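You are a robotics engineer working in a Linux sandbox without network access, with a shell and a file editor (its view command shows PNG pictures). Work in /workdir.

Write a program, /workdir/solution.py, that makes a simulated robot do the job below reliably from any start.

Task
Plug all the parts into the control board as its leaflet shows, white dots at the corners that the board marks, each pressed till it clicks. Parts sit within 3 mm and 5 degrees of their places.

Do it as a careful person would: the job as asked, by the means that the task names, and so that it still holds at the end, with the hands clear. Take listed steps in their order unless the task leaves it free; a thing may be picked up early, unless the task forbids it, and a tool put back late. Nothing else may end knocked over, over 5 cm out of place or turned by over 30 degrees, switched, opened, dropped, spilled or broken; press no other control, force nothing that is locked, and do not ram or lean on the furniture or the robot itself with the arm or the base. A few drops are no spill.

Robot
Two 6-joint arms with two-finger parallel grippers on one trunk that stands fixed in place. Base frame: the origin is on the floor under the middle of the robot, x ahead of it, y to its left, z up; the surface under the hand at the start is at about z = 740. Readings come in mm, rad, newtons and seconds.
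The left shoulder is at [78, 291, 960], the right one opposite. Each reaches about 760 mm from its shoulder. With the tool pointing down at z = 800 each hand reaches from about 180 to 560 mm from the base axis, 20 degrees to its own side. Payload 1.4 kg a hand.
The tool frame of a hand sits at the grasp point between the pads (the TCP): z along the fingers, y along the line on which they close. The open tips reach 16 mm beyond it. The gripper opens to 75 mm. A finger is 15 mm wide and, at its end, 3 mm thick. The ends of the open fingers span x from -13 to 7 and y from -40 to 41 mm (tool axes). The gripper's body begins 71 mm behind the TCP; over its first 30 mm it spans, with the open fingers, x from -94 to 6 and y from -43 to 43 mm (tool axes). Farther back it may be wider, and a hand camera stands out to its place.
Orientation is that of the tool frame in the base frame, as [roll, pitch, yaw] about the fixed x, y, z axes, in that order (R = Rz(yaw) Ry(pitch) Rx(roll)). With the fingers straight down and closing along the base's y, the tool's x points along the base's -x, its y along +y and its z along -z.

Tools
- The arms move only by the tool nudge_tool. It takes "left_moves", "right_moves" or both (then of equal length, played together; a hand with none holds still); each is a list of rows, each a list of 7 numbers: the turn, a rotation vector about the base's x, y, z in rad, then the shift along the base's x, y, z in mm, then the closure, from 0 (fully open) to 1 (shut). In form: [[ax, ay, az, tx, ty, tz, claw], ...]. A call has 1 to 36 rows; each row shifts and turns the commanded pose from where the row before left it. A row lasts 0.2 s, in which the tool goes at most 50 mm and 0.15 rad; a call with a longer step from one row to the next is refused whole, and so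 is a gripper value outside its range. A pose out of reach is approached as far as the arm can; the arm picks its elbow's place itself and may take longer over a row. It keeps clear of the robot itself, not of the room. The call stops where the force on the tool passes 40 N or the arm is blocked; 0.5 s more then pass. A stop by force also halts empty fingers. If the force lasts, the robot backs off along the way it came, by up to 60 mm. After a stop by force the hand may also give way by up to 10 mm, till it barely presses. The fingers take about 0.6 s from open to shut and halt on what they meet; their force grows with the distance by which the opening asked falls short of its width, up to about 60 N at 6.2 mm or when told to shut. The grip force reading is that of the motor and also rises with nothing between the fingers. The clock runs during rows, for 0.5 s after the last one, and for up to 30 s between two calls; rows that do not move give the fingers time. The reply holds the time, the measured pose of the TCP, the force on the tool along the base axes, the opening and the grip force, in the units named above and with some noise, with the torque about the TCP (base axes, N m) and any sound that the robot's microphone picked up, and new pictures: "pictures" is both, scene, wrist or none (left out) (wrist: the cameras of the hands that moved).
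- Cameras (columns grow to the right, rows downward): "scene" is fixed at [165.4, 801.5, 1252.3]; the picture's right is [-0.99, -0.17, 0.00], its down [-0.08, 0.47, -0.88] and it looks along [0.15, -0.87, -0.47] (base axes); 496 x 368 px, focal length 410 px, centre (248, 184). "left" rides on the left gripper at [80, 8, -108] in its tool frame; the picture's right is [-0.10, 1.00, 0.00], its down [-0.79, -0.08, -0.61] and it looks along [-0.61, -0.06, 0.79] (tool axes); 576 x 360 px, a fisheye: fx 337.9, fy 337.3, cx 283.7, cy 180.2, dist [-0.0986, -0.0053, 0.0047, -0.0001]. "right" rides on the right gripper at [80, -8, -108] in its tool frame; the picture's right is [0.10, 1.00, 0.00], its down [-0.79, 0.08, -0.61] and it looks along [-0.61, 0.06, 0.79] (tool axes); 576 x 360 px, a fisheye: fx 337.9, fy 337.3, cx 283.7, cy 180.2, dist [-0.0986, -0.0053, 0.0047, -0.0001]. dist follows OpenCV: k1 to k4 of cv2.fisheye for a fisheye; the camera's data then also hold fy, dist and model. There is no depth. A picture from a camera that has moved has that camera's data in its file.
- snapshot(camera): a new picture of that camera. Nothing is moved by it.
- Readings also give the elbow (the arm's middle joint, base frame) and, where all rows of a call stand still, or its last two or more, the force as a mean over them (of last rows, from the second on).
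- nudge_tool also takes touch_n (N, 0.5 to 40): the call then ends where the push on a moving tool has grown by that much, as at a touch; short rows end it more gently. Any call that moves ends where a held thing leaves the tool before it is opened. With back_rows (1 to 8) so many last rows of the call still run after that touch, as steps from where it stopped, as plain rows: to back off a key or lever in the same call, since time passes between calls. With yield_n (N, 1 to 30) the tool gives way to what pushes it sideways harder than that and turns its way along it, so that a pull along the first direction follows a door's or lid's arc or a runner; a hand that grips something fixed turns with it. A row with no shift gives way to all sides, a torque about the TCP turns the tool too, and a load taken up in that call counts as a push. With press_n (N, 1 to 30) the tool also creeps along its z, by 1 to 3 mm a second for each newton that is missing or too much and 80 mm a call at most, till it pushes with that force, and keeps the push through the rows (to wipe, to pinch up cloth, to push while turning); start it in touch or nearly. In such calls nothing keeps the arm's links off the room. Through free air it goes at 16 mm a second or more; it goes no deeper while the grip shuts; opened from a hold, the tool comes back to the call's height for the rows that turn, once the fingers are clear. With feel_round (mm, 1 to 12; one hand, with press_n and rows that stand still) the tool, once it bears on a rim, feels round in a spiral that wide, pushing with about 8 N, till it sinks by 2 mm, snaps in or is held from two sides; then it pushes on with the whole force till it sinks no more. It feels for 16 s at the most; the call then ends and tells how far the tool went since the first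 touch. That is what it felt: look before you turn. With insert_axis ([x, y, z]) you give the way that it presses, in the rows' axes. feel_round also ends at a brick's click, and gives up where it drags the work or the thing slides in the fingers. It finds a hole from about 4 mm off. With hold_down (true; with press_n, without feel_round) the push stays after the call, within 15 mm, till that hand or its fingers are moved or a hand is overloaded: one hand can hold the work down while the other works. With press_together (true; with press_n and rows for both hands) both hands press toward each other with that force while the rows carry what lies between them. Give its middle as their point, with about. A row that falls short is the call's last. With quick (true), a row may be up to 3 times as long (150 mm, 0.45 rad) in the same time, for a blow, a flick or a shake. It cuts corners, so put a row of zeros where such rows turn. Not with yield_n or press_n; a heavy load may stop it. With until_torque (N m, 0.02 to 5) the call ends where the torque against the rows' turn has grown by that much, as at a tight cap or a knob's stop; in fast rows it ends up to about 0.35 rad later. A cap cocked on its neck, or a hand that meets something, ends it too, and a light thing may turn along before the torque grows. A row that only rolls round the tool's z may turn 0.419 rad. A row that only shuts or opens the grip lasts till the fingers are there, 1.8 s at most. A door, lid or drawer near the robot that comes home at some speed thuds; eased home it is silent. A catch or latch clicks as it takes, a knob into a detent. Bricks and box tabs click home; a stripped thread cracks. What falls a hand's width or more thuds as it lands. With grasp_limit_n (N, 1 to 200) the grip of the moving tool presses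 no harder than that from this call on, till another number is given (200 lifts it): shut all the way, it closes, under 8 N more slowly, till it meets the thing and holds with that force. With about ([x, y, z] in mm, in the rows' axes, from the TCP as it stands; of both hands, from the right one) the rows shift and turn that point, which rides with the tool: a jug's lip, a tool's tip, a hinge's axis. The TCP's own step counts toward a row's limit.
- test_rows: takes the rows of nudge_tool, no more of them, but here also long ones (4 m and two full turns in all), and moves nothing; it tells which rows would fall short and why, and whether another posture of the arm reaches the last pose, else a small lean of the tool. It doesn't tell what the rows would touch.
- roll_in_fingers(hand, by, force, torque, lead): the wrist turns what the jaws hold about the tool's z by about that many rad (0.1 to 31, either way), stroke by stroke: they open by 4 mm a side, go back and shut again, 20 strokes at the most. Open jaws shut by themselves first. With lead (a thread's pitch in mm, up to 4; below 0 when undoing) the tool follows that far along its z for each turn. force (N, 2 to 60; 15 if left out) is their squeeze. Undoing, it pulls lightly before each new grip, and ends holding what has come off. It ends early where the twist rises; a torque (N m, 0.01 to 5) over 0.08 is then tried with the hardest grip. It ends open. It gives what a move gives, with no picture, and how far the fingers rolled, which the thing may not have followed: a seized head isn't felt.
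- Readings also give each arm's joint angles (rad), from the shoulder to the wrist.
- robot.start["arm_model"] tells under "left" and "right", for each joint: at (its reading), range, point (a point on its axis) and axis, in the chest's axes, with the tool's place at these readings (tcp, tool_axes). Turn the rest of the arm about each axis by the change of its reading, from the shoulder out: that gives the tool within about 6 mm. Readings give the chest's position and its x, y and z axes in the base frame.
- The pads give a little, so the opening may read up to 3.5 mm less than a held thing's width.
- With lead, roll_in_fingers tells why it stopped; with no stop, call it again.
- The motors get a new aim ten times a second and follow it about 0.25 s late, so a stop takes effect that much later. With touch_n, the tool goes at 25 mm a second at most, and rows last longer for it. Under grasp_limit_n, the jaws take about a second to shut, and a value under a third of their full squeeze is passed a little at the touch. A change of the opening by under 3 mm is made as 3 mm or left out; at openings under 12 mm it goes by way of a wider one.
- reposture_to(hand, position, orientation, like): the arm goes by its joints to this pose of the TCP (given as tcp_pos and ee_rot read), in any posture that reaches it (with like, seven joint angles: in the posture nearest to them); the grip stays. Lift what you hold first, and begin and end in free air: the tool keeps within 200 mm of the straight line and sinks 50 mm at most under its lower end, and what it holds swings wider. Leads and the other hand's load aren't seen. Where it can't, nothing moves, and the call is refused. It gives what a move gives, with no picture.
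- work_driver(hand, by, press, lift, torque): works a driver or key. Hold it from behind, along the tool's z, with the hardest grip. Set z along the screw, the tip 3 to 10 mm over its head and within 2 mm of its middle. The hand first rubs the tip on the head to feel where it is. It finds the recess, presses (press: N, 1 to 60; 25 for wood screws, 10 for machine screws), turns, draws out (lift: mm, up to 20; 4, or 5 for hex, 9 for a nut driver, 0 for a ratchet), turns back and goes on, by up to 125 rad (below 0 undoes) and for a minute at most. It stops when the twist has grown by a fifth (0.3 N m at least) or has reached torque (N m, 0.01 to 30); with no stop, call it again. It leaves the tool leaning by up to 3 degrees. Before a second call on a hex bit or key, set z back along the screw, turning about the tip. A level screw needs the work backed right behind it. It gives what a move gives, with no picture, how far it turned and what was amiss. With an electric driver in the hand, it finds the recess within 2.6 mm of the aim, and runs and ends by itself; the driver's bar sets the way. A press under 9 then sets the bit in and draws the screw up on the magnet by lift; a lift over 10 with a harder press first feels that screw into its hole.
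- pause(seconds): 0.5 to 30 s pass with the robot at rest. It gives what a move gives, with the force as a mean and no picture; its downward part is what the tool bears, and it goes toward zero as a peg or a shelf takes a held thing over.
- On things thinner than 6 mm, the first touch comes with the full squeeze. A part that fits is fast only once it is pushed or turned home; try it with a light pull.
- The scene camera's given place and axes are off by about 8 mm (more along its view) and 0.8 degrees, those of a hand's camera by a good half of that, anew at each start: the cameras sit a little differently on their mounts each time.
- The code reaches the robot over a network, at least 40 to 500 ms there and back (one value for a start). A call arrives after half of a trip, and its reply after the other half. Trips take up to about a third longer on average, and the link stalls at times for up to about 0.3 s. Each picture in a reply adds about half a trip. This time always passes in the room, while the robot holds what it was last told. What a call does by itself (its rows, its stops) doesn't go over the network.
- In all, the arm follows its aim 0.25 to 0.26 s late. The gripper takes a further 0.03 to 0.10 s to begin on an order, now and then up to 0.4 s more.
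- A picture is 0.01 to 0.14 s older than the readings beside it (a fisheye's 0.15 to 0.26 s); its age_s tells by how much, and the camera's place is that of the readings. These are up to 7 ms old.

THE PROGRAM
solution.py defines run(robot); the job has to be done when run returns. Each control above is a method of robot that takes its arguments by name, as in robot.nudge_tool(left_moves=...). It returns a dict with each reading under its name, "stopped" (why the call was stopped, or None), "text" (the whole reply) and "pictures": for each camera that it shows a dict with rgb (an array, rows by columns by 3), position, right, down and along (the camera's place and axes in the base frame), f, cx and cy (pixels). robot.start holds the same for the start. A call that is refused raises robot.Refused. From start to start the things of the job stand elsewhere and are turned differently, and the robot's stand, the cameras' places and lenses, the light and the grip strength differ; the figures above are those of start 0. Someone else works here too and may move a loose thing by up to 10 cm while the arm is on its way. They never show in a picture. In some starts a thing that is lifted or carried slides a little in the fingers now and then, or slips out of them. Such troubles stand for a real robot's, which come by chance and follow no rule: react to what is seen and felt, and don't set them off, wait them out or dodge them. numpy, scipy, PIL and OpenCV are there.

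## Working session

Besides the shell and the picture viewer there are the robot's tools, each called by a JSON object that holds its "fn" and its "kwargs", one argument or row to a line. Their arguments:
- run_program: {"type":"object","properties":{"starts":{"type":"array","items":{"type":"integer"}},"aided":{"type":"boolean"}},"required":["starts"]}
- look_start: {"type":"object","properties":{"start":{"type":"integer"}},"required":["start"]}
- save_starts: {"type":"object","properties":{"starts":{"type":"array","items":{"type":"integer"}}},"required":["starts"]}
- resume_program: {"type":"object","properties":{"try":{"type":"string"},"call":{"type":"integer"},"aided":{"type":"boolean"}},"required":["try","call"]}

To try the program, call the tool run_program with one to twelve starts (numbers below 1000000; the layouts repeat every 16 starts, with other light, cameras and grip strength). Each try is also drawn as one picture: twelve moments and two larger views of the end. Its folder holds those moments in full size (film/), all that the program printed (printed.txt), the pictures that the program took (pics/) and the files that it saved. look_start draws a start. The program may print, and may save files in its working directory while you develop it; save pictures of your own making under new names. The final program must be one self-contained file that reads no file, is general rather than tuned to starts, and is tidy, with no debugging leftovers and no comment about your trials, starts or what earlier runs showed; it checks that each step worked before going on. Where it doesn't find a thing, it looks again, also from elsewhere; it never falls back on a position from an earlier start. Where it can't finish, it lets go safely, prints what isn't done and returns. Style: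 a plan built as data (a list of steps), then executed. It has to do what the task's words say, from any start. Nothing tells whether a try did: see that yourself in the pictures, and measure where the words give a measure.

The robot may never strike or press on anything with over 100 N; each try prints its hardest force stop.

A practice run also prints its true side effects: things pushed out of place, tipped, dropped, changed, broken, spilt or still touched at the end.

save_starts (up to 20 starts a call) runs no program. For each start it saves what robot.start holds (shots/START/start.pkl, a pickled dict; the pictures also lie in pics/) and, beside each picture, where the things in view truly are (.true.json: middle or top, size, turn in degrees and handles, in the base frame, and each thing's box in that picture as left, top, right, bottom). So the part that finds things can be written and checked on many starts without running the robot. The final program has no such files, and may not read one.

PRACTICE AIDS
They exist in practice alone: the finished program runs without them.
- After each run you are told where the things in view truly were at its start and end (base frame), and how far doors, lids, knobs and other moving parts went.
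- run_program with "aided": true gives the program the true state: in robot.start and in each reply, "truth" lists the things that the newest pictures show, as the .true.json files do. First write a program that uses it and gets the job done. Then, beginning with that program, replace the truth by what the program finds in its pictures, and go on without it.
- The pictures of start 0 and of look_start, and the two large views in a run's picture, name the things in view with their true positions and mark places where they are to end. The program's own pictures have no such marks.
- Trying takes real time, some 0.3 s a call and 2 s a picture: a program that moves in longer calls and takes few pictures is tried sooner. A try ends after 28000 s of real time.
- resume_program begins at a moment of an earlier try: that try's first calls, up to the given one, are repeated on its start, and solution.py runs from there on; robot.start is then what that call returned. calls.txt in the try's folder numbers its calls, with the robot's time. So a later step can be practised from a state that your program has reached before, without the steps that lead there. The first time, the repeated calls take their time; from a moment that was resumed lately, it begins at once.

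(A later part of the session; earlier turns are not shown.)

```bash
cd /workdir; ls; wc -l src/*.py harness.py
```

```text
__pycache__
ba1.pkl
ba1.py
ba2.pkl
base0.py
bm.py
bm2.pkl
bm2.py
built.py
cache
cache.py
cams.pkl
data.py
dev.py
fg.py
fg2.pkl
fg2.py
fitlib.py
fm.pkl
foc.py
geo.py
harness.py
kin.py
kin0.py
km.py
km2.py
mont.py
pics
pm.py
pm0.pkl
pm2.pkl
pm2.py
reg.pkl
reg.py
runs
s2.py
s4.py
shots
show.py
solution.py
src
start0
survey_solution.py
sweep.py
t.py
t2.py
t3.py
t4.py
t5.py
truth.py
v
   66 src/a_head.py
   37 src/b_shapes.py
  100 src/c_model.py
  109 src/d_render.py
  148 src/e_compare.py
  354 src/e_find.py
   54 src/f_kin.py
  264 src/g_hand.py
  254 src/h_plan.py
  202 src/i_work.py
  167 src/j_move.py
    3 src/z_dev.py
   56 harness.py
 1814 total
```

```bash
cd /workdir; cat src/a_head.py src/f_kin.py src/g_hand.py
```

```text
"""Plugs the fifteen loose parts into the control board in the order of its leaflet.

Lengths are in mm. Poses are 4 x 4 matrices. The bench frame has its origin on the blue mat under
the middle of the board, x away from the robot, y to its left and z up.
"""
import functools
import itertools
from collections import namedtuple

import cv2
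import numpy as np
from scipy.ndimage import map_coordinates
from scipy.optimize import least_squares, linear_sum_assignment
from scipy.spatial import ConvexHull
from scipy.spatial.transform import Rotation

DEG = np.pi / 180


# ---------------------------------------------------------------- poses

def turn(vector):
    return cv2.Rodrigues(np.array(vector, float))[0]


def turn_vector(rotation):
    return Rotation.from_matrix(rotation).as_rotvec()


def pose(rotation=None, place=(0, 0, 0)):
    result = np.eye(4)
    if rotation is not None:
        result[:3, :3] = rotation
    result[:3, 3] = place
    return result


def shift(x=0.0, y=0.0, z=0.0):
    return pose(None, (x, y, z))


def spin(axis, degrees):
    return pose(turn(np.eye(3)["xyz".index(axis)] * degrees * DEG))


def inverse(frame):
    return pose(frame[:3, :3].T, -frame[:3, :3].T @ frame[:3, 3])


def carry(frame, points):
    return np.asarray(points, float) @ frame[:3, :3].T + frame[:3, 3]


def moved(frame, twist):
    """The frame turned about its own origin and shifted, both along the outer axes."""
    return pose(turn(twist[:3]) @ frame[:3, :3], frame[:3, 3] + twist[3:])


def twist_between(start, end):
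    return np.r_[turn_vector(end[:3, :3] @ start[:3, :3].T), end[:3, 3] - start[:3, 3]]


def apart(a, b):
    """Distance in mm and angle in degrees between two poses."""
    twist = twist_between(a, b)
    return np.linalg.norm(twist[3:]), np.linalg.norm(twist[:3]) / DEG


# ---------------------------------------------------------------- the arm's joints

JOINT_LOW = np.array([-2.58, -1.53, 0.30, -1.53, -1.53, -2.05])
JOINT_HIGH = np.array([2.58, 2.05, 3.05, 1.53, 1.53, 2.05])
JOINT_AXES = np.array([(0, 0, 1), (0, 1, 0), (0, 1, 0), (0, 1, 0), (-1, 0, 0), (0, 0, 1)], float)
JOINT_STEPS = np.array([(0, 0, 0), (20, 0, 0), (0, 0, 264), (-60, 0, 245), (0, 0, 74), (0, 0, 0)], float)
STIFFNESS = np.array([80, 80, 80, 10, 10, 10.0])
WRIST_TO_TOOL = np.array([44, 0, 166.3])
SHOULDER = {"left": np.array([60, 300, 960.0]), "right": np.array([60, -300, 960.0])}
SIDE = {"left": 1, "right": -1}


def joints_for(side, tools):
    """Joint angles for tool poses in the base frame (one or a stack), elbow up; nan where out of reach."""
    axes = tools[..., :3, :3]
    x, y, z = np.moveaxis(tools[..., :3, 3] - axes @ WRIST_TO_TOOL - SHOULDER[side], -1, 0)
    swing = np.arctan2(y, x)
    cos, sin = np.cos(swing)[..., None], np.sin(swing)[..., None]
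    outward = cos * axes[..., 0, :] + sin * axes[..., 1, :]
    across = cos * axes[..., 1, :] - sin * axes[..., 0, :]
    pitch = np.arctan2(outward[..., 2], axes[..., 2, 2]) % (2 * np.pi)
    reach, height = np.hypot(x, y) - 20 - 74 * np.sin(pitch), z - 74 * np.cos(pitch)
    upper, fore = 264, np.hypot(60, 245)
    bend = (reach ** 2 + height ** 2 - upper ** 2 - fore ** 2) / (2 * upper * fore)
    bend = np.arccos(np.where(np.abs(bend) < 1, bend, np.nan))
    shoulder = np.arctan2(reach, height) - np.arctan2(fore * np.sin(bend), upper + fore * np.cos(bend))
    elbow = bend + np.arctan2(60, 245)
    return np.stack([swing, shoulder, elbow, pitch - shoulder - elbow, np.arcsin(across[..., 2].clip(-1, 1)),
                     np.arctan2(across[..., 0], across[..., 1])], -1)


def slack(side, tools):
    """How far the tightest joint is from its end, in rad; -1 where out of reach."""
    joints = joints_for(side, tools)
    return np.nan_to_num(np.minimum(joints - JOINT_LOW, JOINT_HIGH - joints).min(-1), nan=-1)


def chain(side, joints):
    """The frames of the six links and of the tool."""
    frames, frame = [], pose(None, SHOULDER[side])
    for step, axis, angle in zip(JOINT_STEPS, JOINT_AXES, joints):
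        frame = frame @ pose(turn(axis * angle), step)
        frames.append(frame)
    return frames + [frame @ pose(None, WRIST_TO_TOOL)]


def give(side, joints, point, force):
    """How far the joints' commands must lead so that a point of the tool frame pushes with a force in N."""
    frames = chain(side, joints)
    levers = [np.cross(frame[:3, :3] @ axis, carry(frames[-1], point) - frame[:3, 3])
              for frame, axis in zip(frames, JOINT_AXES)]
    return np.array(levers) @ force / 1000 / STIFFNESS


# ---------------------------------------------------------------- the hand's shape

FINGER_FRONT, FINGER_TIP = 6.4, 15.7
FINGER_SECTIONS = np.array([  # z, x of the sloping edge, y of the pad, y of the back
    (FINGER_TIP, -5.3, 0.3, 2.7), (-13.4, -28, 0.8, 7.5), (-38, -53, 2, 17.7), (-54, -90, 2.7, 24.3),
    (-66, -94, 3, 25)])
FINGER_OUTLINE = np.array([(6.4, 22.2, -48.7), (6.6, 7.5, -13.4), (6.4, 2.75, 14.7), (5.2, 0.65, 15.7),
                           (-5.3, 0.25, 14.6), (-19.3, 0.1, -3), (-35.9, 1.3, -21.4), (-45.7, 1.95, -31.8)])
WIDEST = 75.0


def finger_shape(sign):
    rings = [[(x, sign * y, z) for x in (FINGER_FRONT, edge) for y in (pad, back)]
             for z, edge, pad, back in FINGER_SECTIONS]
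    return Shape([hull("black", a + b) for a, b in zip(rings, rings[1:])]
                 + [("black", (-94, 9), sorted((-45 * sign, 27 * sign)), (-100, -56))])


FINGERS = {sign: finger_shape(sign) for sign in (1, -1)}


def finger_bodies(tool, gap):
    return [(shape, tool @ shift(y=sign * gap / 2)) for sign, shape in FINGERS.items()]


def nominal_mount(side):
    return shift(80, 8 * SIDE[side], -108) @ spin("z", 5.7 * SIDE[side]) @ spin("y", -37.6) @ spin("z", 90)


def outline_distance(rgb):
    """Signed distance from the outline of dark things, on a grid of quarter pixels."""
    grey = cv2.resize(blur(rgb.astype(np.float32).mean(2), 0.7), None, fx=4, fy=4, interpolation=cv2.INTER_CUBIC)
    low, high = cv2.erode(grey, np.ones((41, 41))), cv2.dilate(grey, np.ones((41, 41)))
    dark = np.where(high - low > 45, grey < (high + low) / 2, grey < 85).astype(np.uint8)
    return blur(cv2.distanceTransform(1 - dark, cv2.DIST_L2, 5) - cv2.distanceTransform(dark, cv2.DIST_L2, 5), 1.5) / 4


def fit_mount(side, lens, views):
    """The camera's pose on the hand, from (picture, gap) views of the fingers before a light wall.

    Also gives the misfit in pixels.
    """
    outline = np.concatenate([np.linspace(a, b, count + 2)[1:-1] for a, b, count in
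                              zip(FINGER_OUTLINE, FINGER_OUTLINE[1:], (14, 8, 2, 4, 7, 7, 5))])
    fields = [(outline_distance(rgb), np.concatenate([(outline + (0, gap / 2, 0)) * (1, sign, 1) for sign in FINGERS]))
              for rgb, gap in views]

    def mount(twist):
        return moved(nominal_mount(side), twist * np.repeat([DEG, 1], 3))

    def distances(twist, shifts):
        return np.concatenate([
            map_coordinates(field, (lens.project(carry(inverse(mount(twist)), points - shifts)) * 4 + 1.5).T[::-1],
                            order=1, mode="nearest") for field, points in fields])

    def misfit(twist):
        return np.r_[distances(twist, 0), twist * np.repeat([0.4, 0.04], 3)]

    shifts = np.array(list(itertools.product(range(-12, 13, 2), repeat=3)))
    order = np.argsort(np.abs(distances(np.zeros(6), shifts[:, None])).clip(0, 5).mean(0))
    fits = [least_squares(misfit, np.r_[0, 0, 0, start] + 0.01, loss="cauchy", f_scale=1) for start in shifts[order[:4]]]
    twist = least_squares(misfit, min(fits, key=lambda fit: fit.cost).x, loss="soft_l1", f_scale=0.3).x
    return mount(twist), np.percentile(np.abs(misfit(twist)), 80)


# ---------------------------------------------------------------- where the hand truly is

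LINK_MASSES = ((1, 1.4, (0, 0, 130)), (2, 1.0, (-50, 0, 120)), (3, 0.85, (0, 0, 60)), (5, 0.9, (0, 0, 70)))


def gravity_load(side, joints):
    """The torque of the arm's weight on each joint, as a share of the usual one."""
    frames, torques = chain(side, joints), np.zeros(6)
    for link, mass, centre in LINK_MASSES:
        for j in range(link + 1):
            lever = carry(frames[link], centre) - frames[j][:3, 3]
            torques[j] += frames[j][:3, :3] @ JOINT_AXES[j] @ (-lever[1], lever[0], 0) * mass / 100
    return torques / (1, 5, 4, 1, 1, 1)


class Calibration:
    """A Kalman filter that learns from pictures how a hand's true pose follows from its readings."""

    OFFSET, SAG, PLAY, LOCAL, STAND, FLANGE = (slice(6 * k, 6 * k + 6) for k in range(6))
    LOCAL_SPREAD = np.array([0.08, 0.1, 0.1, 0.2, 0.2, 0.2]) * DEG

    def __init__(self, side, bench_place):
        self.side = side
        self.stand = pose(None, SHOULDER[side] - bench_place)
        self.state = np.zeros(36)
        self.state[self.PLAY] = -0.08 * DEG
        self.spread = np.diag(np.r_[np.array([1.5, 1.5, 1.5, 5, 2.5, 2.5]) * DEG, [0.5 * DEG] * 6, [0.1 * DEG] * 6,
                                    self.LOCAL_SPREAD, [DEG] * 3, 60, 60, 5, [0.5 * DEG] * 3, [1.5] * 3] ** 2)

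    def ends(self, state):
        """The base frame in the bench frame, and the true tool frame in the nominal one."""
        return (moved(self.stand, state[self.STAND]) @ pose(None, -SHOULDER[self.side]),
                moved(np.eye(4), state[self.FLANGE]))

    def error(self, state, load, heading):
        return state[self.OFFSET] + state[self.SAG] * load + state[self.PLAY] * heading + state[self.LOCAL]

    def tool(self, joints, heading, state=None, load=None):
        state = self.state if state is None else state
        load = gravity_load(self.side, joints) if load is None else load
        base, flange = self.ends(state)
        return base @ chain(self.side, joints + self.error(state, load, heading))[-1] @ flange

    def true_joints(self, tools):
        base, flange = self.ends(self.state)
        return joints_for(self.side, inverse(base) @ tools @ inverse(flange))

    def readings(self, tool, heading):
        joints = self.true_joints(tool)
        return joints - self.error(self.state, gravity_load(self.side, joints - self.state[self.OFFSET]), heading)

    def travel(self, angle):
        """What a picture told about one posture holds less the farther the arm has moved since."""
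        kept = np.ones(36)
        kept[self.LOCAL] = np.exp(-0.03 - angle / 0.6)
        self.state *= kept
        self.spread *= np.outer(kept, kept)
        self.spread[self.LOCAL, self.LOCAL] += np.diag(self.LOCAL_SPREAD ** 2 * (1 - kept[self.LOCAL] ** 2))

    def linearise(self, joints, heading, mount, state):
        load = gravity_load(self.side, joints)
        camera = self.tool(joints, heading, state, load) @ mount
        slopes = [twist_between(camera, self.tool(joints, heading, state + step, load) @ mount) * 1e4
                  for step in np.eye(36) * 1e-4]
        return camera, np.array(slopes).T

    def learn(self, joints, heading, mount, seen, information):
        noise = np.linalg.inv(information + 1e-6 * np.eye(6)) + np.diag(np.repeat([0.03 * DEG, 0.15], 3) ** 2)
        state = self.state
        for _ in range(2):
            camera, slopes = self.linearise(joints, heading, mount, state)
            surprise = twist_between(camera, seen) + slopes @ (state - self.state)
            excess = surprise @ np.linalg.solve(slopes @ self.spread @ slopes.T + noise, surprise) / 20
            spread = self.spread.copy()
            spread[self.LOCAL, self.LOCAL] += np.diag(self.LOCAL_SPREAD ** 2) * max(excess - 1, 0) * 4
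            gain = spread @ slopes.T @ np.linalg.inv(slopes @ spread @ slopes.T + noise)
            state = self.state + gain @ surprise
        self.state, self.spread = state, spread - gain @ slopes @ spread
        self.spread = (self.spread + self.spread.T) / 2


# ---------------------------------------------------------------- moving a hand

FRICTION = np.array([0.25, 0.9, 0.7, 0.55, 0.55, 0.5]) * DEG
LEVERS = np.array([450, 450, 350, 240, 170, 60])
USUAL_BENCH = np.array([480, 0, 748.0])


class Hand:
    """One arm. Its command is kept ahead of the joints by what their friction swallows."""

    def __init__(self, robot, side):
        self.robot, self.side = robot, side
        self.lens = Lens(robot.start["pictures"][side])
        self.mount = nominal_mount(side)
        self.calibration = Calibration(side, USUAL_BENCH)
        self.strain, self.heading, self.closure = np.zeros(6), np.zeros(6), 0.0
        self.load, self.parked, self.heard = None, False, ""
        self.read(robot.start)

    def read(self, reply):
        self.reply = reply
        self.joints = joints_for(self.side, pose(Rotation.from_euler("xyz", reply[self.side + "_ee_rot"]).as_matrix(),
                                                 reply[self.side + "_tcp_pos"]))
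        self.gap = reply[self.side + "_finger_gap"]

    def tool(self):
        return self.calibration.tool(self.joints, self.heading)

    def call(self, rows, **options):
        before = self.joints
        moves = [[*map(float, row), float(self.closure)] for row in rows]
        self.read(self.robot.nudge_tool(**{self.side + "_moves": moves}, **options))
        self.calibration.travel(np.linalg.norm(self.joints - before))
        self.heard += str(self.reply.get("heard", ""))
        return not self.reply["stopped"]

    def command(self, commands, rest, **options):
        """Leads the joints' command through these values, one row to each where the rows' limits allow."""
        rows = []
        for start, end in zip([self.joints + self.strain, *commands], commands):
            for count in itertools.count(1):
                tools = [chain(self.side, joints)[-1] for joints in np.linspace(start, end, count + 1)]
                steps = np.array([twist_between(a, b) for a, b in zip(tools, tools[1:])])
                if (np.linalg.norm(steps.reshape(-1, 2, 3), axis=2) < (0.145, 45)).all():
                    break
            rows += list(steps)
        rows += [np.zeros(6)] * rest
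        while len(rows) > 36 and self.call(rows[:30]):
            rows = rows[30:]
        done = len(rows) <= 36 and self.call(rows, **options)
        self.strain = commands[-1] - self.joints if done else self.felt_strain()
        return done

    def felt_strain(self):
        """How far the command leads the joints, by the motors' torques."""
        frames = chain(self.side, self.joints)
        force, torque = (np.array(self.reply[self.side + key]) for key in ("_wrist_force", "_ft_torque"))
        return -np.array([frame[:3, :3] @ axis @ (torque + np.cross(frames[-1][:3, 3] - frame[:3, 3], force) / 1000)
                          for frame, axis in zip(frames, JOINT_AXES)]) / STIFFNESS

    def follow(self, path, rest=2, **options):
        """Runs through joint readings in free air. False if it was stopped."""
        commands, first, strain = [], self.joints, np.clip(self.strain, -FRICTION, FRICTION)
        for last, joints in zip([first, *path], path):
            moving = np.abs(joints - last) > 0.02 * DEG
            self.heading = np.where(moving, np.sign(joints - last), self.heading)
            strain = np.where(moving, self.heading * FRICTION, strain)
            commands.append(joints + strain)
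        if not self.command(commands, rest, **options):
            return False
        sliding = np.abs(self.joints - first) > 0.08 * DEG
        self.strain = np.where(sliding, strain, np.clip(self.strain, -FRICTION, FRICTION))
        return True

    def push(self, joints, point, forces, rest=2, **options):
        """Aims at the joint readings and pushes there, at a point of the tool frame, with one force after another."""
        return self.command([joints + give(self.side, joints, point, force) for force in forces], rest, **options)

    def readings(self, tool):
        return self.calibration.readings(tool, self.heading)

    def glide(self, tool, step=8, **options):
        """Moves in a straight line, by about so many mm a row."""
        start = self.tool()
        twist = twist_between(start, tool)
        shares = np.linspace(0, 1, int(np.linalg.norm(twist * np.repeat([100, 1], 3)) / step) + 2)[1:]
        path = [joints for joints in (self.readings(moved(start, twist * share)) for share in shares)
                if not np.isnan(joints).any()]
        return self.follow(path, **options)

    def settle(self, tool, point, tolerance, tries=3):
        """Trims the joints that matter till a point of the tool frame is so near to where that pose has it."""
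        for _ in range(tries):
            error = np.nan_to_num(self.readings(tool) - self.joints)
            off, tilt = apart(self.tool() @ shift(*point), tool @ shift(*point))
            trace("settle", off, tilt, error / DEG)  # dev
            if off < tolerance and tilt < 1.2 * tolerance:
                break
            self.follow([self.joints + error * (np.abs(error) * LEVERS > tolerance / 2)], rest=1)

    def open_to(self, gap, rows=4, **options):
        self.closure = float(np.clip(1 - gap / WIDEST, 0, 1))
        self.call(np.zeros((rows, 6)), **options)

    def picture(self):
        return self.reply["pictures"][self.side]["rgb"]

    def shots(self):
        """The newest picture without the fingers, and without the load as well."""
        load = [(self.load.kind.shape, self.load.grip)] if self.load else []
        drawing = draw(self.lens, self.mount, finger_bodies(np.eye(4), self.gap) + load, (0, 0, *self.lens.size), 1)
        body = drawing.body[drawing.face]
        inside = self.lens.grid(1)[0][..., 2] > 0.5
        fingers, held = np.uint8((body == 0) | (body == 1)), np.uint8(body == 2)
        clear = inside & (cv2.dilate(fingers, np.ones((4, 4))) == 0)
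        return [Shot(self.lens, self.picture(), mask) for mask in (clear, clear & (cv2.dilate(held, np.ones((13, 13))) == 0))]
```

```bash
cd /workdir; cat src/b_shapes.py src/c_model.py src/d_render.py src/e_compare.py
```

```text
# ---------------------------------------------------------------- shapes

Solid = namedtuple("Solid", "material x y z form", defaults=[None])


class Shape:
    """A rigid set of solids. Their form is None for a box, "round" for an upright cylinder, or a hull."""

    def __init__(self, solids):
        solids = [Solid(*solid) for solid in solids]
        self.materials = np.array([MATERIALS.index(s.material) for s in solids])
        self.low, self.high = np.array([(s.x, s.y, s.z) for s in solids], float).transpose(2, 0, 1)
        self.forms = [s.form for s in solids]
        steps = np.array(list(itertools.product((0, 0.5, 1), repeat=3)))
        self.lattice = self.low[:, None] + steps * (self.high - self.low)[:, None]


def hull(material, corners):
    planes = np.unique(ConvexHull(corners).equations.round(5), axis=0)
    return material, *zip(np.min(corners, 0), np.max(corners, 0)), planes.astype(np.float32)


def box(material, x, y, size_x, size_y, bottom, top):
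    return material, (x - size_x / 2, x + size_x / 2), (y - size_y / 2, y + size_y / 2), (bottom, top)


def cylinder(material, x, y, diameter, bottom, top):
    return box(material, x, y, diameter, diameter, bottom, top) + ("round",)


def walls(material, x, y, size_x, size_y, thickness, bottom, top):
    """Four walls round an opening of the given size."""
    return [solid for side in (-1, 1) for solid in (
        box(material, x + side * (size_x + thickness) / 2, y, thickness, size_y + 2 * thickness, bottom, top),
        box(material, x, y + side * (size_y + thickness) / 2, size_x, thickness, bottom, top))]


PALETTE = dict(void=(120, 120, 120), table=(200, 188, 172), cutting=(61, 95, 76), mat=(82, 110, 145),
               wood=(185, 130, 75), plate=(69, 70, 74), pcb=(49, 101, 70), black=(52, 51, 53),
               white=(230, 230, 230), print=(150, 172, 150), green=(60, 155, 81), orange=(238, 133, 50),
               grey=(112, 113, 117), metal=(170, 170, 170), yellow=(235, 195, 50), red=(215, 53, 46),
               blue=(32, 72, 165), azure=(56, 90, 168), navy=(60, 66, 78))
MATERIALS = list(PALETTE)
COLOURS = np.array(list(PALETTE.values()), float)

# ---------------------------------------------------------------- the bench

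TABLE, BOARD_TOP, RIM = -8.0, 17.6, 8.0
MAT = (-180.4, 159.5), (-299.5, 301)
Socket = namedtuple("Socket", "x y size_x size_y material dotted print_width")
SOCKETS = {
    "CPU": Socket(-44, -36, 18.2, 44.2, "black", True, 11),
    "DRV A": Socket(4, 16, 16.2, 22.3, "black", True, 17),
    "DRV B": Socket(4, -20, 16.2, 22.3, "black", True, 17),
    "5 V": Socket(4, -56, 21.1, 15.1, "black", True, 8),
    "RX": Socket(4, -90, 13.2, 21.1, "black", True, 7.5),
    "K1": Socket(4, 88, 13.2, 20.4, "black", False, 7),
    "K2": Socket(4, 52, 13.2, 20.4, "black", False, 7),
    "SENSORS": Socket(46, -70, 9.5, 32.1, "grey", True, 24),
    "POWER": Socket(46, -8, 9.5, 24.4, "orange", True, 20),
    "MOTOR B": Socket(46, 46, 9.5, 17.0, "green", True, 22),
    "MOTOR A": Socket(46, 88, 9.5, 17.0, "green", True, 22),
    "50 A": Socket(-44, 12, 4.7, 26.6, "white", False, 11),
    "40 A": Socket(-44, 50, 4.7, 26.6, "white", False, 11),
    "30 A": Socket(-44, 88, 4.7, 26.6, "white", False, 11),
}
SHAFT = (-44, -88)
HOLDERS = [(110, 216, 18.2, 44.6), (45, 165.7, 15.3, 21.6), (45, 246, 13.4, 21.3), (-25.2, 165.7, 16.4, 22.5),
           (-25.2, 246, 16.4, 22.5), (-95.3, 165.7, 20.6, 13.4), (-95.3, 246, 13.5, 20.4),
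           (110, -209.3, 9, 31.5), (40, -169.6, 9, 16.3), (40, -249.3, 9, 16.3), (-27.6, -169.6, 9, 23.8),
           (-94.6, -174.7, 4.5, 26.6), (-94.6, -254.4, 4.5, 26.6), (-150, -174.7, 4.5, 26.6)]


def bench_solids():
    solids = [("table", (-217, 330), (-560, 560), (-38, TABLE - 0.6)),
              ("cutting", (-200.6, 169.8), (-308.6, 310), (TABLE - 0.6, TABLE + 0.4)),
              ("wood", *MAT, (TABLE, -1.6)), ("mat", (-178.5, 157.7), (-297, 298.5), (-1.6, 0)),
              box("plate", 0, 0, 152, 232, 0, 7.8), box("black", 0, 0, 132, 212, 7.8, BOARD_TOP - 2),
              box("pcb", 0, 0, 140, 220, BOARD_TOP - 2, BOARD_TOP),
              box("print", 63, 20, 3.5, 61, BOARD_TOP, BOARD_TOP + 0.05),
              box("metal", *SHAFT, 12.7, 12.7, BOARD_TOP, BOARD_TOP + 7),
              cylinder("metal", *SHAFT, 5.8, BOARD_TOP, BOARD_TOP + 22)]
    for s in SOCKETS.values():
        solids += walls(s.material, s.x, s.y, s.size_x, s.size_y, 2, BOARD_TOP, BOARD_TOP + RIM)
        solids.append(box("print", s.x - s.size_x / 2 - 5.7, s.y, 3.8, s.print_width, BOARD_TOP, BOARD_TOP + 0.05))
        if s.dotted:
            solids.append(cylinder("white", s.x - s.size_x / 2 - 3.7, s.y + s.size_y / 2 + 4.2, 5,
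                                   BOARD_TOP, BOARD_TOP + 0.1))
    for holder in HOLDERS:
        solids += walls("black", *holder, 7, 0, 7.9)
    return solids


BENCH = (Shape(bench_solids()), np.eye(4))


# ---------------------------------------------------------------- the parts
# A part's frame has its origin under the middle of its plug, and the bench's axes once it is plugged in.

def dot(x, y, height):
    return cylinder("white", x, y, 4.2, height, height + 0.3)


def fuse(colour):
    return [box("metal", 0, 0, 3.5, 25.4, 0, 10.7), box(colour, 0, 0, 3.7, 7.6, 0.8, 10.7),
            box(colour, 0, 0, 8.9, 29, 10.7, 30)]


def terminal(colour, ways):
    length, places = 7.62 * ways, 7.62 * (np.arange(ways) - (ways - 1) / 2)
    return ([box(colour, 0, 0, 8, length, 0, 8.3), box(colour, 2.9, 0, 15, length, 8.3, 22.2),
             dot(-1, length / 2 - 2.4, 22.2)]
            + [box("black", 10.4, y, 0.2, 3.6, 11.7, 16.1) for y in places]
            + [cylinder("metal", 5.5, y, 4.2, 22.2, 22.3) for y in places])


PART_SOLIDS = {
    "processor": [box("black", 0, 0, 17, 43, 0, 13.6), box("azure", 0, 0, 19, 45, 13.6, 15.2),
                  box("metal", 0, 18.3, 8.8, 8, 15.2, 18.8), box("black", 0, -4.9, 8.4, 8.4, 15.2, 16.2),
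                  box("wood", 0, -15.8, 3.2, 3.9, 15.2, 16.8), box("metal", 2.5, 5.7, 3, 4.4, 15.2, 16.4),
                  dot(-4.4, 11.5, 15.2)],
    "driver": [box("black", 0, 0, 15, 21, 0, 8.5), box("red", 0, 0, 17, 23, 8.5, 10.1),
               box("blue", 0, -3.1, 13.5, 14.3, 10.1, 12.1), dot(-5, 8, 10.1)]
              + [box("blue", 0, -3.1 + 3.3 * fin, 13.5, 1.1, 12.1, 22) for fin in range(-2, 3)],
    "regulator": [box("black", 0, 0, 20, 14, 0, 8.4), box("pcb", 0, 0, 22, 16, 8.4, 10),
                  box("grey", 4.6, 0, 11.5, 11.5, 10, 18), cylinder("metal", -6.2, -3, 7.5, 10, 19),
                  dot(-6.1, 4.9, 10)],
    "receiver": [box("black", 0, 0, 12, 20, 0, 8.3), box("navy", 0, 0, 30, 20, 8.3, 20),
                 box("yellow", 4.3, 0, 17.8, 16.9, 20, 20.1), dot(-12.1, 7.5, 20)],
    "relay": [box("black", 0, 0, 12, 19, 0, 8.6), box("yellow", 0, 0, 15.6, 22.7, 8.6, 30.7)],
    "grey terminal": terminal("grey", 4), "orange terminal": terminal("orange", 3),
    "green terminal": terminal("green", 2),
    "red fuse": fuse("red"), "orange fuse": fuse("orange"), "green fuse": fuse("green"),
    "knob": [cylinder("black", 0, 0, 20, 0, 16), cylinder("metal", 0, 0, 15, 16, 16.3)],
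}


# ---------------------------------------------------------------- drawing what a camera should see

class Lens:
    """The fisheye of a hand camera."""

    def __init__(self, picture):
        self.focus = np.array([picture["f"], picture["fy"]])
        self.centre = np.array([picture["cx"], picture["cy"]])
        self.dist = np.r_[picture["dist"][::-1], 1.0]
        self.size = np.array(picture["rgb"].shape[1::-1])
        self.grids = {}

    def project(self, points):
        radius = np.hypot(points[..., 0], points[..., 1]) + 1e-9
        angle = np.minimum(np.arctan2(radius, points[..., 2]), 1.6)
        bent = angle * np.polyval(self.dist, angle * angle)
        return points[..., :2] * (bent / radius)[..., None] * self.focus + self.centre

    def rays(self, pixels):
        flat = (pixels - self.centre) / self.focus
        bent = np.linalg.norm(flat, axis=-1) + 1e-9
        angles = np.linspace(0, 1.6, 2000)
        angle = np.interp(bent, angles * np.polyval(self.dist, angles ** 2), angles)
        return np.concatenate([flat * (np.sin(angle) / bent)[..., None], np.cos(angle)[..., None]], -1)

    def grid(self, scale):
        """Per pixel of the scaled picture: a jittered ray, and how the pixel follows a point at distance 1."""
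        if scale not in self.grids:
            width, height = (self.size * scale).astype(int)
            pixels = np.stack(np.meshgrid(np.arange(width), np.arange(height)), -1)
            jitter = (pixels @ [[0.7549, 0.5698], [0.5698, 0.2451]]) % 1
            rays = self.rays((pixels + jitter) / scale - 0.5)
            slope = np.stack([self.project(rays + e * 1e-4) - self.project(rays) for e in np.eye(3)], -1)
            self.grids[scale] = rays.astype(np.float32), (slope * 1e4 * scale).astype(np.float32)
        return self.grids[scale]


def enter_box(origin, rays, low, high):
    """Distance at which each ray enters the box (inf where it misses) and the axis of that face."""
    a = [(low[k] - origin[k]) / rays[k] for k in range(3)]
    b = [(high[k] - origin[k]) / rays[k] for k in range(3)]
    x, y, z = map(np.minimum, a, b)
    near = np.maximum(np.maximum(x, y), z)
    far = functools.reduce(np.minimum, map(np.maximum, a, b))
    return np.where((near < far) & (near > 0), near, np.inf), np.where(z == near, 2, y == near)


def enter_cylinder(origin, rays, low, high):
    x, y = origin[0] - (low[0] + high[0]) / 2, origin[1] - (low[1] + high[1]) / 2
    square = rays[0] ** 2 + rays[1] ** 2
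    middle = -(x * rays[0] + y * rays[1]) / square
    half = np.sqrt(np.maximum(middle ** 2 - (x * x + y * y - ((high[0] - low[0]) / 2) ** 2) / square, 0))
    a, b = (low[2] - origin[2]) / rays[2], (high[2] - origin[2]) / rays[2]
    cap = np.minimum(a, b)
    near, far = np.maximum(cap, middle - half), np.minimum(np.maximum(a, b), middle + half)
    return np.where((near < far) & (near > 0), near, np.inf), 2 * (cap == near)


def enter_hull(origin, rays, planes):
    slopes = np.tensordot(planes[:, :3], rays, 1)
    reach = -(planes @ np.float32([*origin, 1]))[:, None, None] / slopes
    entries = np.where(slopes < 0, reach, -np.inf)
    near, far = entries.max(0), np.where(slopes < 0, np.inf, reach).min(0)
    return np.where((near < far) & (near > 0), near, np.inf), np.abs(planes[:, :3]).argmax(1)[entries.argmax(0)]


Drawing = namedtuple("Drawing", "face depth body material upward")


def draw(lens, camera, bodies, window, scale):
    """Casts the rays of a window (left, top, right, bottom) at (shape, pose) pairs.

    Gives each pixel's face and depth, and each face's body, material and slope. Face 0 is the void.
    """
    left, top, right, bottom = (int(edge * scale) for edge in window)
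    rays = lens.grid(scale)[0][top:bottom, left:right]
    face = np.zeros(rays.shape[:2], np.int32)
    depth = np.full(rays.shape[:2], 1e4, np.float32)
    owners, materials, upward = [-1], [0], [0.0]
    for index, (shape, frame) in enumerate(bodies):
        view = inverse(camera) @ frame
        pixels = (lens.project(carry(view, shape.lattice)) + 0.5) * scale - (left, top)
        low, high = pixels.min(1), pixels.max(1)
        pad = 1 + 0.04 * (high - low).max(1, keepdims=True)
        low, high = (np.clip(edge, 0, face.shape[::-1]).astype(int) for edge in (low - pad, high + pad + 1))
        seen = np.flatnonzero((high > low).all(1))
        if not len(seen):
            continue
        first, last = low[seen].min(0), high[seen].max(0)
        patch = rays[first[1]:last[1], first[0]:last[0]]
        local = (view[:3, :3].T.astype(np.float32) @ patch.reshape(-1, 3).T + 1e-9).reshape(3, *patch.shape[:2])
        origin = inverse(view)[:3, 3].tolist()
        for k in seen:
            (u0, v0), (u1, v1) = low[k], high[k]
            part = local[:, v0 - first[1]:v1 - first[1], u0 - first[0]:u1 - first[0]]
            if isinstance(shape.forms[k], np.ndarray):
                distance, axis = enter_hull(origin, part, shape.forms[k])
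            else:
                enter = enter_cylinder if shape.forms[k] else enter_box
                distance, axis = enter(origin, part, shape.low[k].tolist(), shape.high[k].tolist())
            nearer = distance < depth[v0:v1, u0:u1]
            np.copyto(depth[v0:v1, u0:u1], distance, where=nearer)
            np.copyto(face[v0:v1, u0:u1], axis + len(owners), where=nearer)
            owners += [index] * 3
            materials += [shape.materials[k]] * 3
            upward += list(frame[2, :3] * np.where(origin > shape.low[k], 1, -1))
    return Drawing(face, depth, np.array(owners), np.array(materials), np.array(upward))


# ---------------------------------------------------------------- comparing a picture with a drawing

def blur(image, sigma):
    if sigma < 4:
        return cv2.GaussianBlur(image, (0, 0), sigma)
    size = image.shape[1::-1]
    small = cv2.resize(image, (size[0] // 4 + 1, size[1] // 4 + 1), interpolation=cv2.INTER_AREA)
    return cv2.resize(cv2.GaussianBlur(small, (0, 0), sigma / 4), size)


class Shot:
    """A picture of a hand camera, with the pixels that the robot does not hide."""

    softness = 0.9

    def __init__(self, lens, rgb, clear):
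        self.lens, self.image = lens, rgb.astype(np.float32)
        self.clear = clear.astype(np.float32)
        self.whole = (0, 0, *lens.size)
        self.scaled = {}

    def patch(self, window, scale):
        if scale not in self.scaled:
            method = cv2.INTER_AREA if scale < 1 else cv2.INTER_LINEAR
            self.scaled[scale] = [cv2.resize(layer, None, fx=scale, fy=scale, interpolation=method)
                                  for layer in (self.image, self.clear)]
        left, top, right, bottom = (int(edge * scale) for edge in window)
        return [layer[top:bottom, left:right] for layer in self.scaled[scale]]


def lit(materials, upward):
    """The colours of faces whose normals point upward by so much; the mat tints those in shade."""
    light = np.interp(upward, (-1, 0, 1), (0.22, 0.35, 1.0))[..., None]
    return (COLOURS[materials] * light + (1 - light) * (-2, 0, 7)).astype(np.float32)


def nominal_colours(drawing):
    return lit(drawing.material, drawing.upward)


def paint(shot, drawing, window, scale, smooth, reach):
    """Colours a drawing like the picture: one colour for like faces, and slowly changing light.

    Gives the smoothed picture, the coloured drawing and the trust in each pixel.
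    """
    image, clear = shot.patch(window, scale)
    image = blur(image, smooth)
    sigma = np.hypot(smooth, shot.softness * scale)
    clear = cv2.erode(clear * (drawing.face > 0), np.ones((2 * int(sigma) + 3,) * 2))
    colours = nominal_colours(drawing)
    kinds = (drawing.body * len(MATERIALS) + drawing.material) * 3 + np.arange(len(colours)) % 3
    kinds = np.unique(kinds, return_inverse=True)[1]
    groups, trust = kinds[drawing.face].ravel(), clear
    for step in range(3):
        model, weight = blur(colours[drawing.face], sigma), cv2.merge([trust + 1e-4] * 3)
        model *= blur(image * weight, reach) / blur(model * weight, reach)
        error = blur(cv2.transform((image - model) ** 2, np.ones((1, 3))), 1.5)
        trust = clear / (1 + error / (1500 if step < 2 else 500))
        if step < 2:
            seen, drawn = (np.stack([np.bincount(groups, layer.ravel(), kinds.max() + 1)
                                     for layer in cv2.split(blur(source * weight, sigma))], 1)
                           for source in (image, model))
            colours *= np.clip((seen + 400) / (drawn + 400), 0.5, 2)[kinds].astype(np.float32)
    return image, model, trust


def pull(shot, camera, bodies, movers, pivot, window, scale, smooth=0.8, reach=8):
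    """Normal equations for the twist about the pivot that brings the moving bodies onto the picture.

    Also gives how well their edges agree with it, from 0 to 1.
    """
    drawing = draw(shot.lens, camera, bodies, window, scale)
    image, model, trust = paint(shot, drawing, window, scale, smooth, reach)
    kernel = np.ones((2 * int(1.5 * np.hypot(smooth, shot.softness * scale) + 0.5) + 1,) * 2)
    moving = np.isin(drawing.body, movers)[drawing.face]
    depth = cv2.erode(np.where(moving, drawing.depth, np.float32(1e4)), kernel)
    hidden = cv2.erode(np.where(moving, np.float32(1e4), drawing.depth), kernel) < depth - 8
    along_u, along_v = (cv2.Sobel(model, -1, a, 1 - a, scale=1 / 8) for a in (1, 0))
    strength = cv2.transform(along_u ** 2 + along_v ** 2, np.ones((1, 3)))
    rows, columns = np.nonzero((strength > 6) & (trust > 0.01) & (depth < 2000) & ~hidden)
    if len(rows) < 30:
        return np.zeros((6, 6)), np.zeros(6), 0.0
    rays, slopes = (g[rows + int(window[1] * scale), columns + int(window[0] * scale)] for g in shot.lens.grid(scale))
    depth, weight = depth[rows, columns, None], trust[rows, columns, None]
    slopes = slopes @ camera[:3, :3].T / depth[..., None]
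    arms = carry(camera, rays * depth) - pivot
    flow = np.concatenate([np.cross(arms[:, None], slopes), slopes], -1)
    gradient = np.stack([along_u[rows, columns], along_v[rows, columns]], -1)
    jacobian = (-gradient @ flow).reshape(-1, 6)
    weighted = jacobian * np.repeat(weight, 3, 0)
    seen = np.stack([cv2.Sobel(image, -1, a, 1 - a, scale=1 / 8)[rows, columns] for a in (1, 0)], -1)
    norms = [np.sqrt((g ** 2).sum((1, 2)) + 4) for g in (gradient, seen)]
    agreement = np.average((gradient * seen).sum((1, 2)) / norms[0] / norms[1], weights=np.minimum(norms[0], 20))
    noise = 3000 * max(scale, 1) ** 2
    return (weighted.T @ jacobian / noise, weighted.T @ (image - model)[rows, columns].ravel() / noise, agreement)


def locate_camera(shot, guess, bodies, doubt, scales=(0.5, 0.5, 1, 1)):
    """Moves a guess of the camera's pose until the first of the bodies, the bench, fits the picture.

    doubt is the guess's spread in degrees and mm. Gives the pose, the information that the picture
    holds about it and the agreement.
    """
    prior = np.diag(np.repeat([1 / (doubt[0] * DEG) ** 2, 1 / doubt[1] ** 2], 3))
    camera = guess
    for scale in scales:
        information, gradient, agreement = pull(shot, camera, bodies, [0], camera[:3, 3], shot.whole, scale)
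        step = np.linalg.solve(information + prior, -gradient - prior @ twist_between(guess, camera))
        camera = moved(camera, step * (1.5 if scale < 1 else 1.15))
    return camera, information, agreement


def tones(image):
    """Greenness, blueness and darkness: what tells the board, the mat and the holders apart."""
    red, green, blue = cv2.split(np.log(image + 15))
    return cv2.merge([2 * (green - red), 2 * (blue - green), np.clip(4.3 - np.maximum(green, blue), 0, 0.5) * 2])


def search_camera(shot, guess, bodies, reach):
    """Locates a camera whose guess may be off by some degrees, and by reach mm along the table."""
    cell = 5
    floor = np.stack([*np.mgrid[-260:240:cell, -400:400:cell], np.full((100, 160), 10)], -1)

    def from_above(image, camera):
        pixels = shot.lens.project(carry(inverse(camera), floor)).astype(np.float32)
        return cv2.remap(image, pixels, None, cv2.INTER_LINEAR)

    above = shift(z=700) @ spin("x", 180) @ spin("z", 90)
    drawing = draw(shot.lens, above, bodies, shot.whole, 1)
    plan = blur(from_above(tones(nominal_colours(drawing)[drawing.face]), above), 1)
    margin = int(reach / cell)
    plan = cv2.copyMakeBorder(plan - blur(plan, 12), *[margin] * 4, cv2.BORDER_CONSTANT)
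    seen, guesses = cv2.merge([tones(blur(shot.image, 2)), shot.clear]), []
    for roll, pitch, yaw in itertools.product((-4, 0, 4), repeat=3):
        camera = moved(guess, np.r_[roll, pitch, yaw, 0, 0, 0] * DEG)
        view = from_above(seen, camera)
        weight = view[..., 3:] * (np.linalg.norm(floor - camera[:3, 3], axis=-1) < 2.5 * camera[2, 3])[..., None]
        weight, view = np.repeat(weight, 3, 2), view[..., :3]
        view = (view - blur(view * weight, 12) / (blur(weight, 12) + 1e-3)) * weight
        scores = cv2.matchTemplate(plan, view, cv2.TM_CCORR)
        scores /= np.sqrt(cv2.matchTemplate(plan ** 2, weight, cv2.TM_CCORR).clip(0) * (view ** 2).sum()) + 10
        _, score, _, (column, row) = cv2.minMaxLoc(scores)
        guesses.append((score, shift((row - margin) * cell, (column - margin) * cell) @ camera))
    guesses.sort(key=lambda entry: -entry[0])
    rough = [locate_camera(shot, camera, bodies, (6, 30), (0.25,) * 5 + (0.5,) * 3) for _, camera in guesses[:4]]
    return locate_camera(shot, max(rough, key=lambda fit: fit[2])[0], bodies, (3, 10), (0.5, 0.5, 0.5, 1, 1, 1))
```

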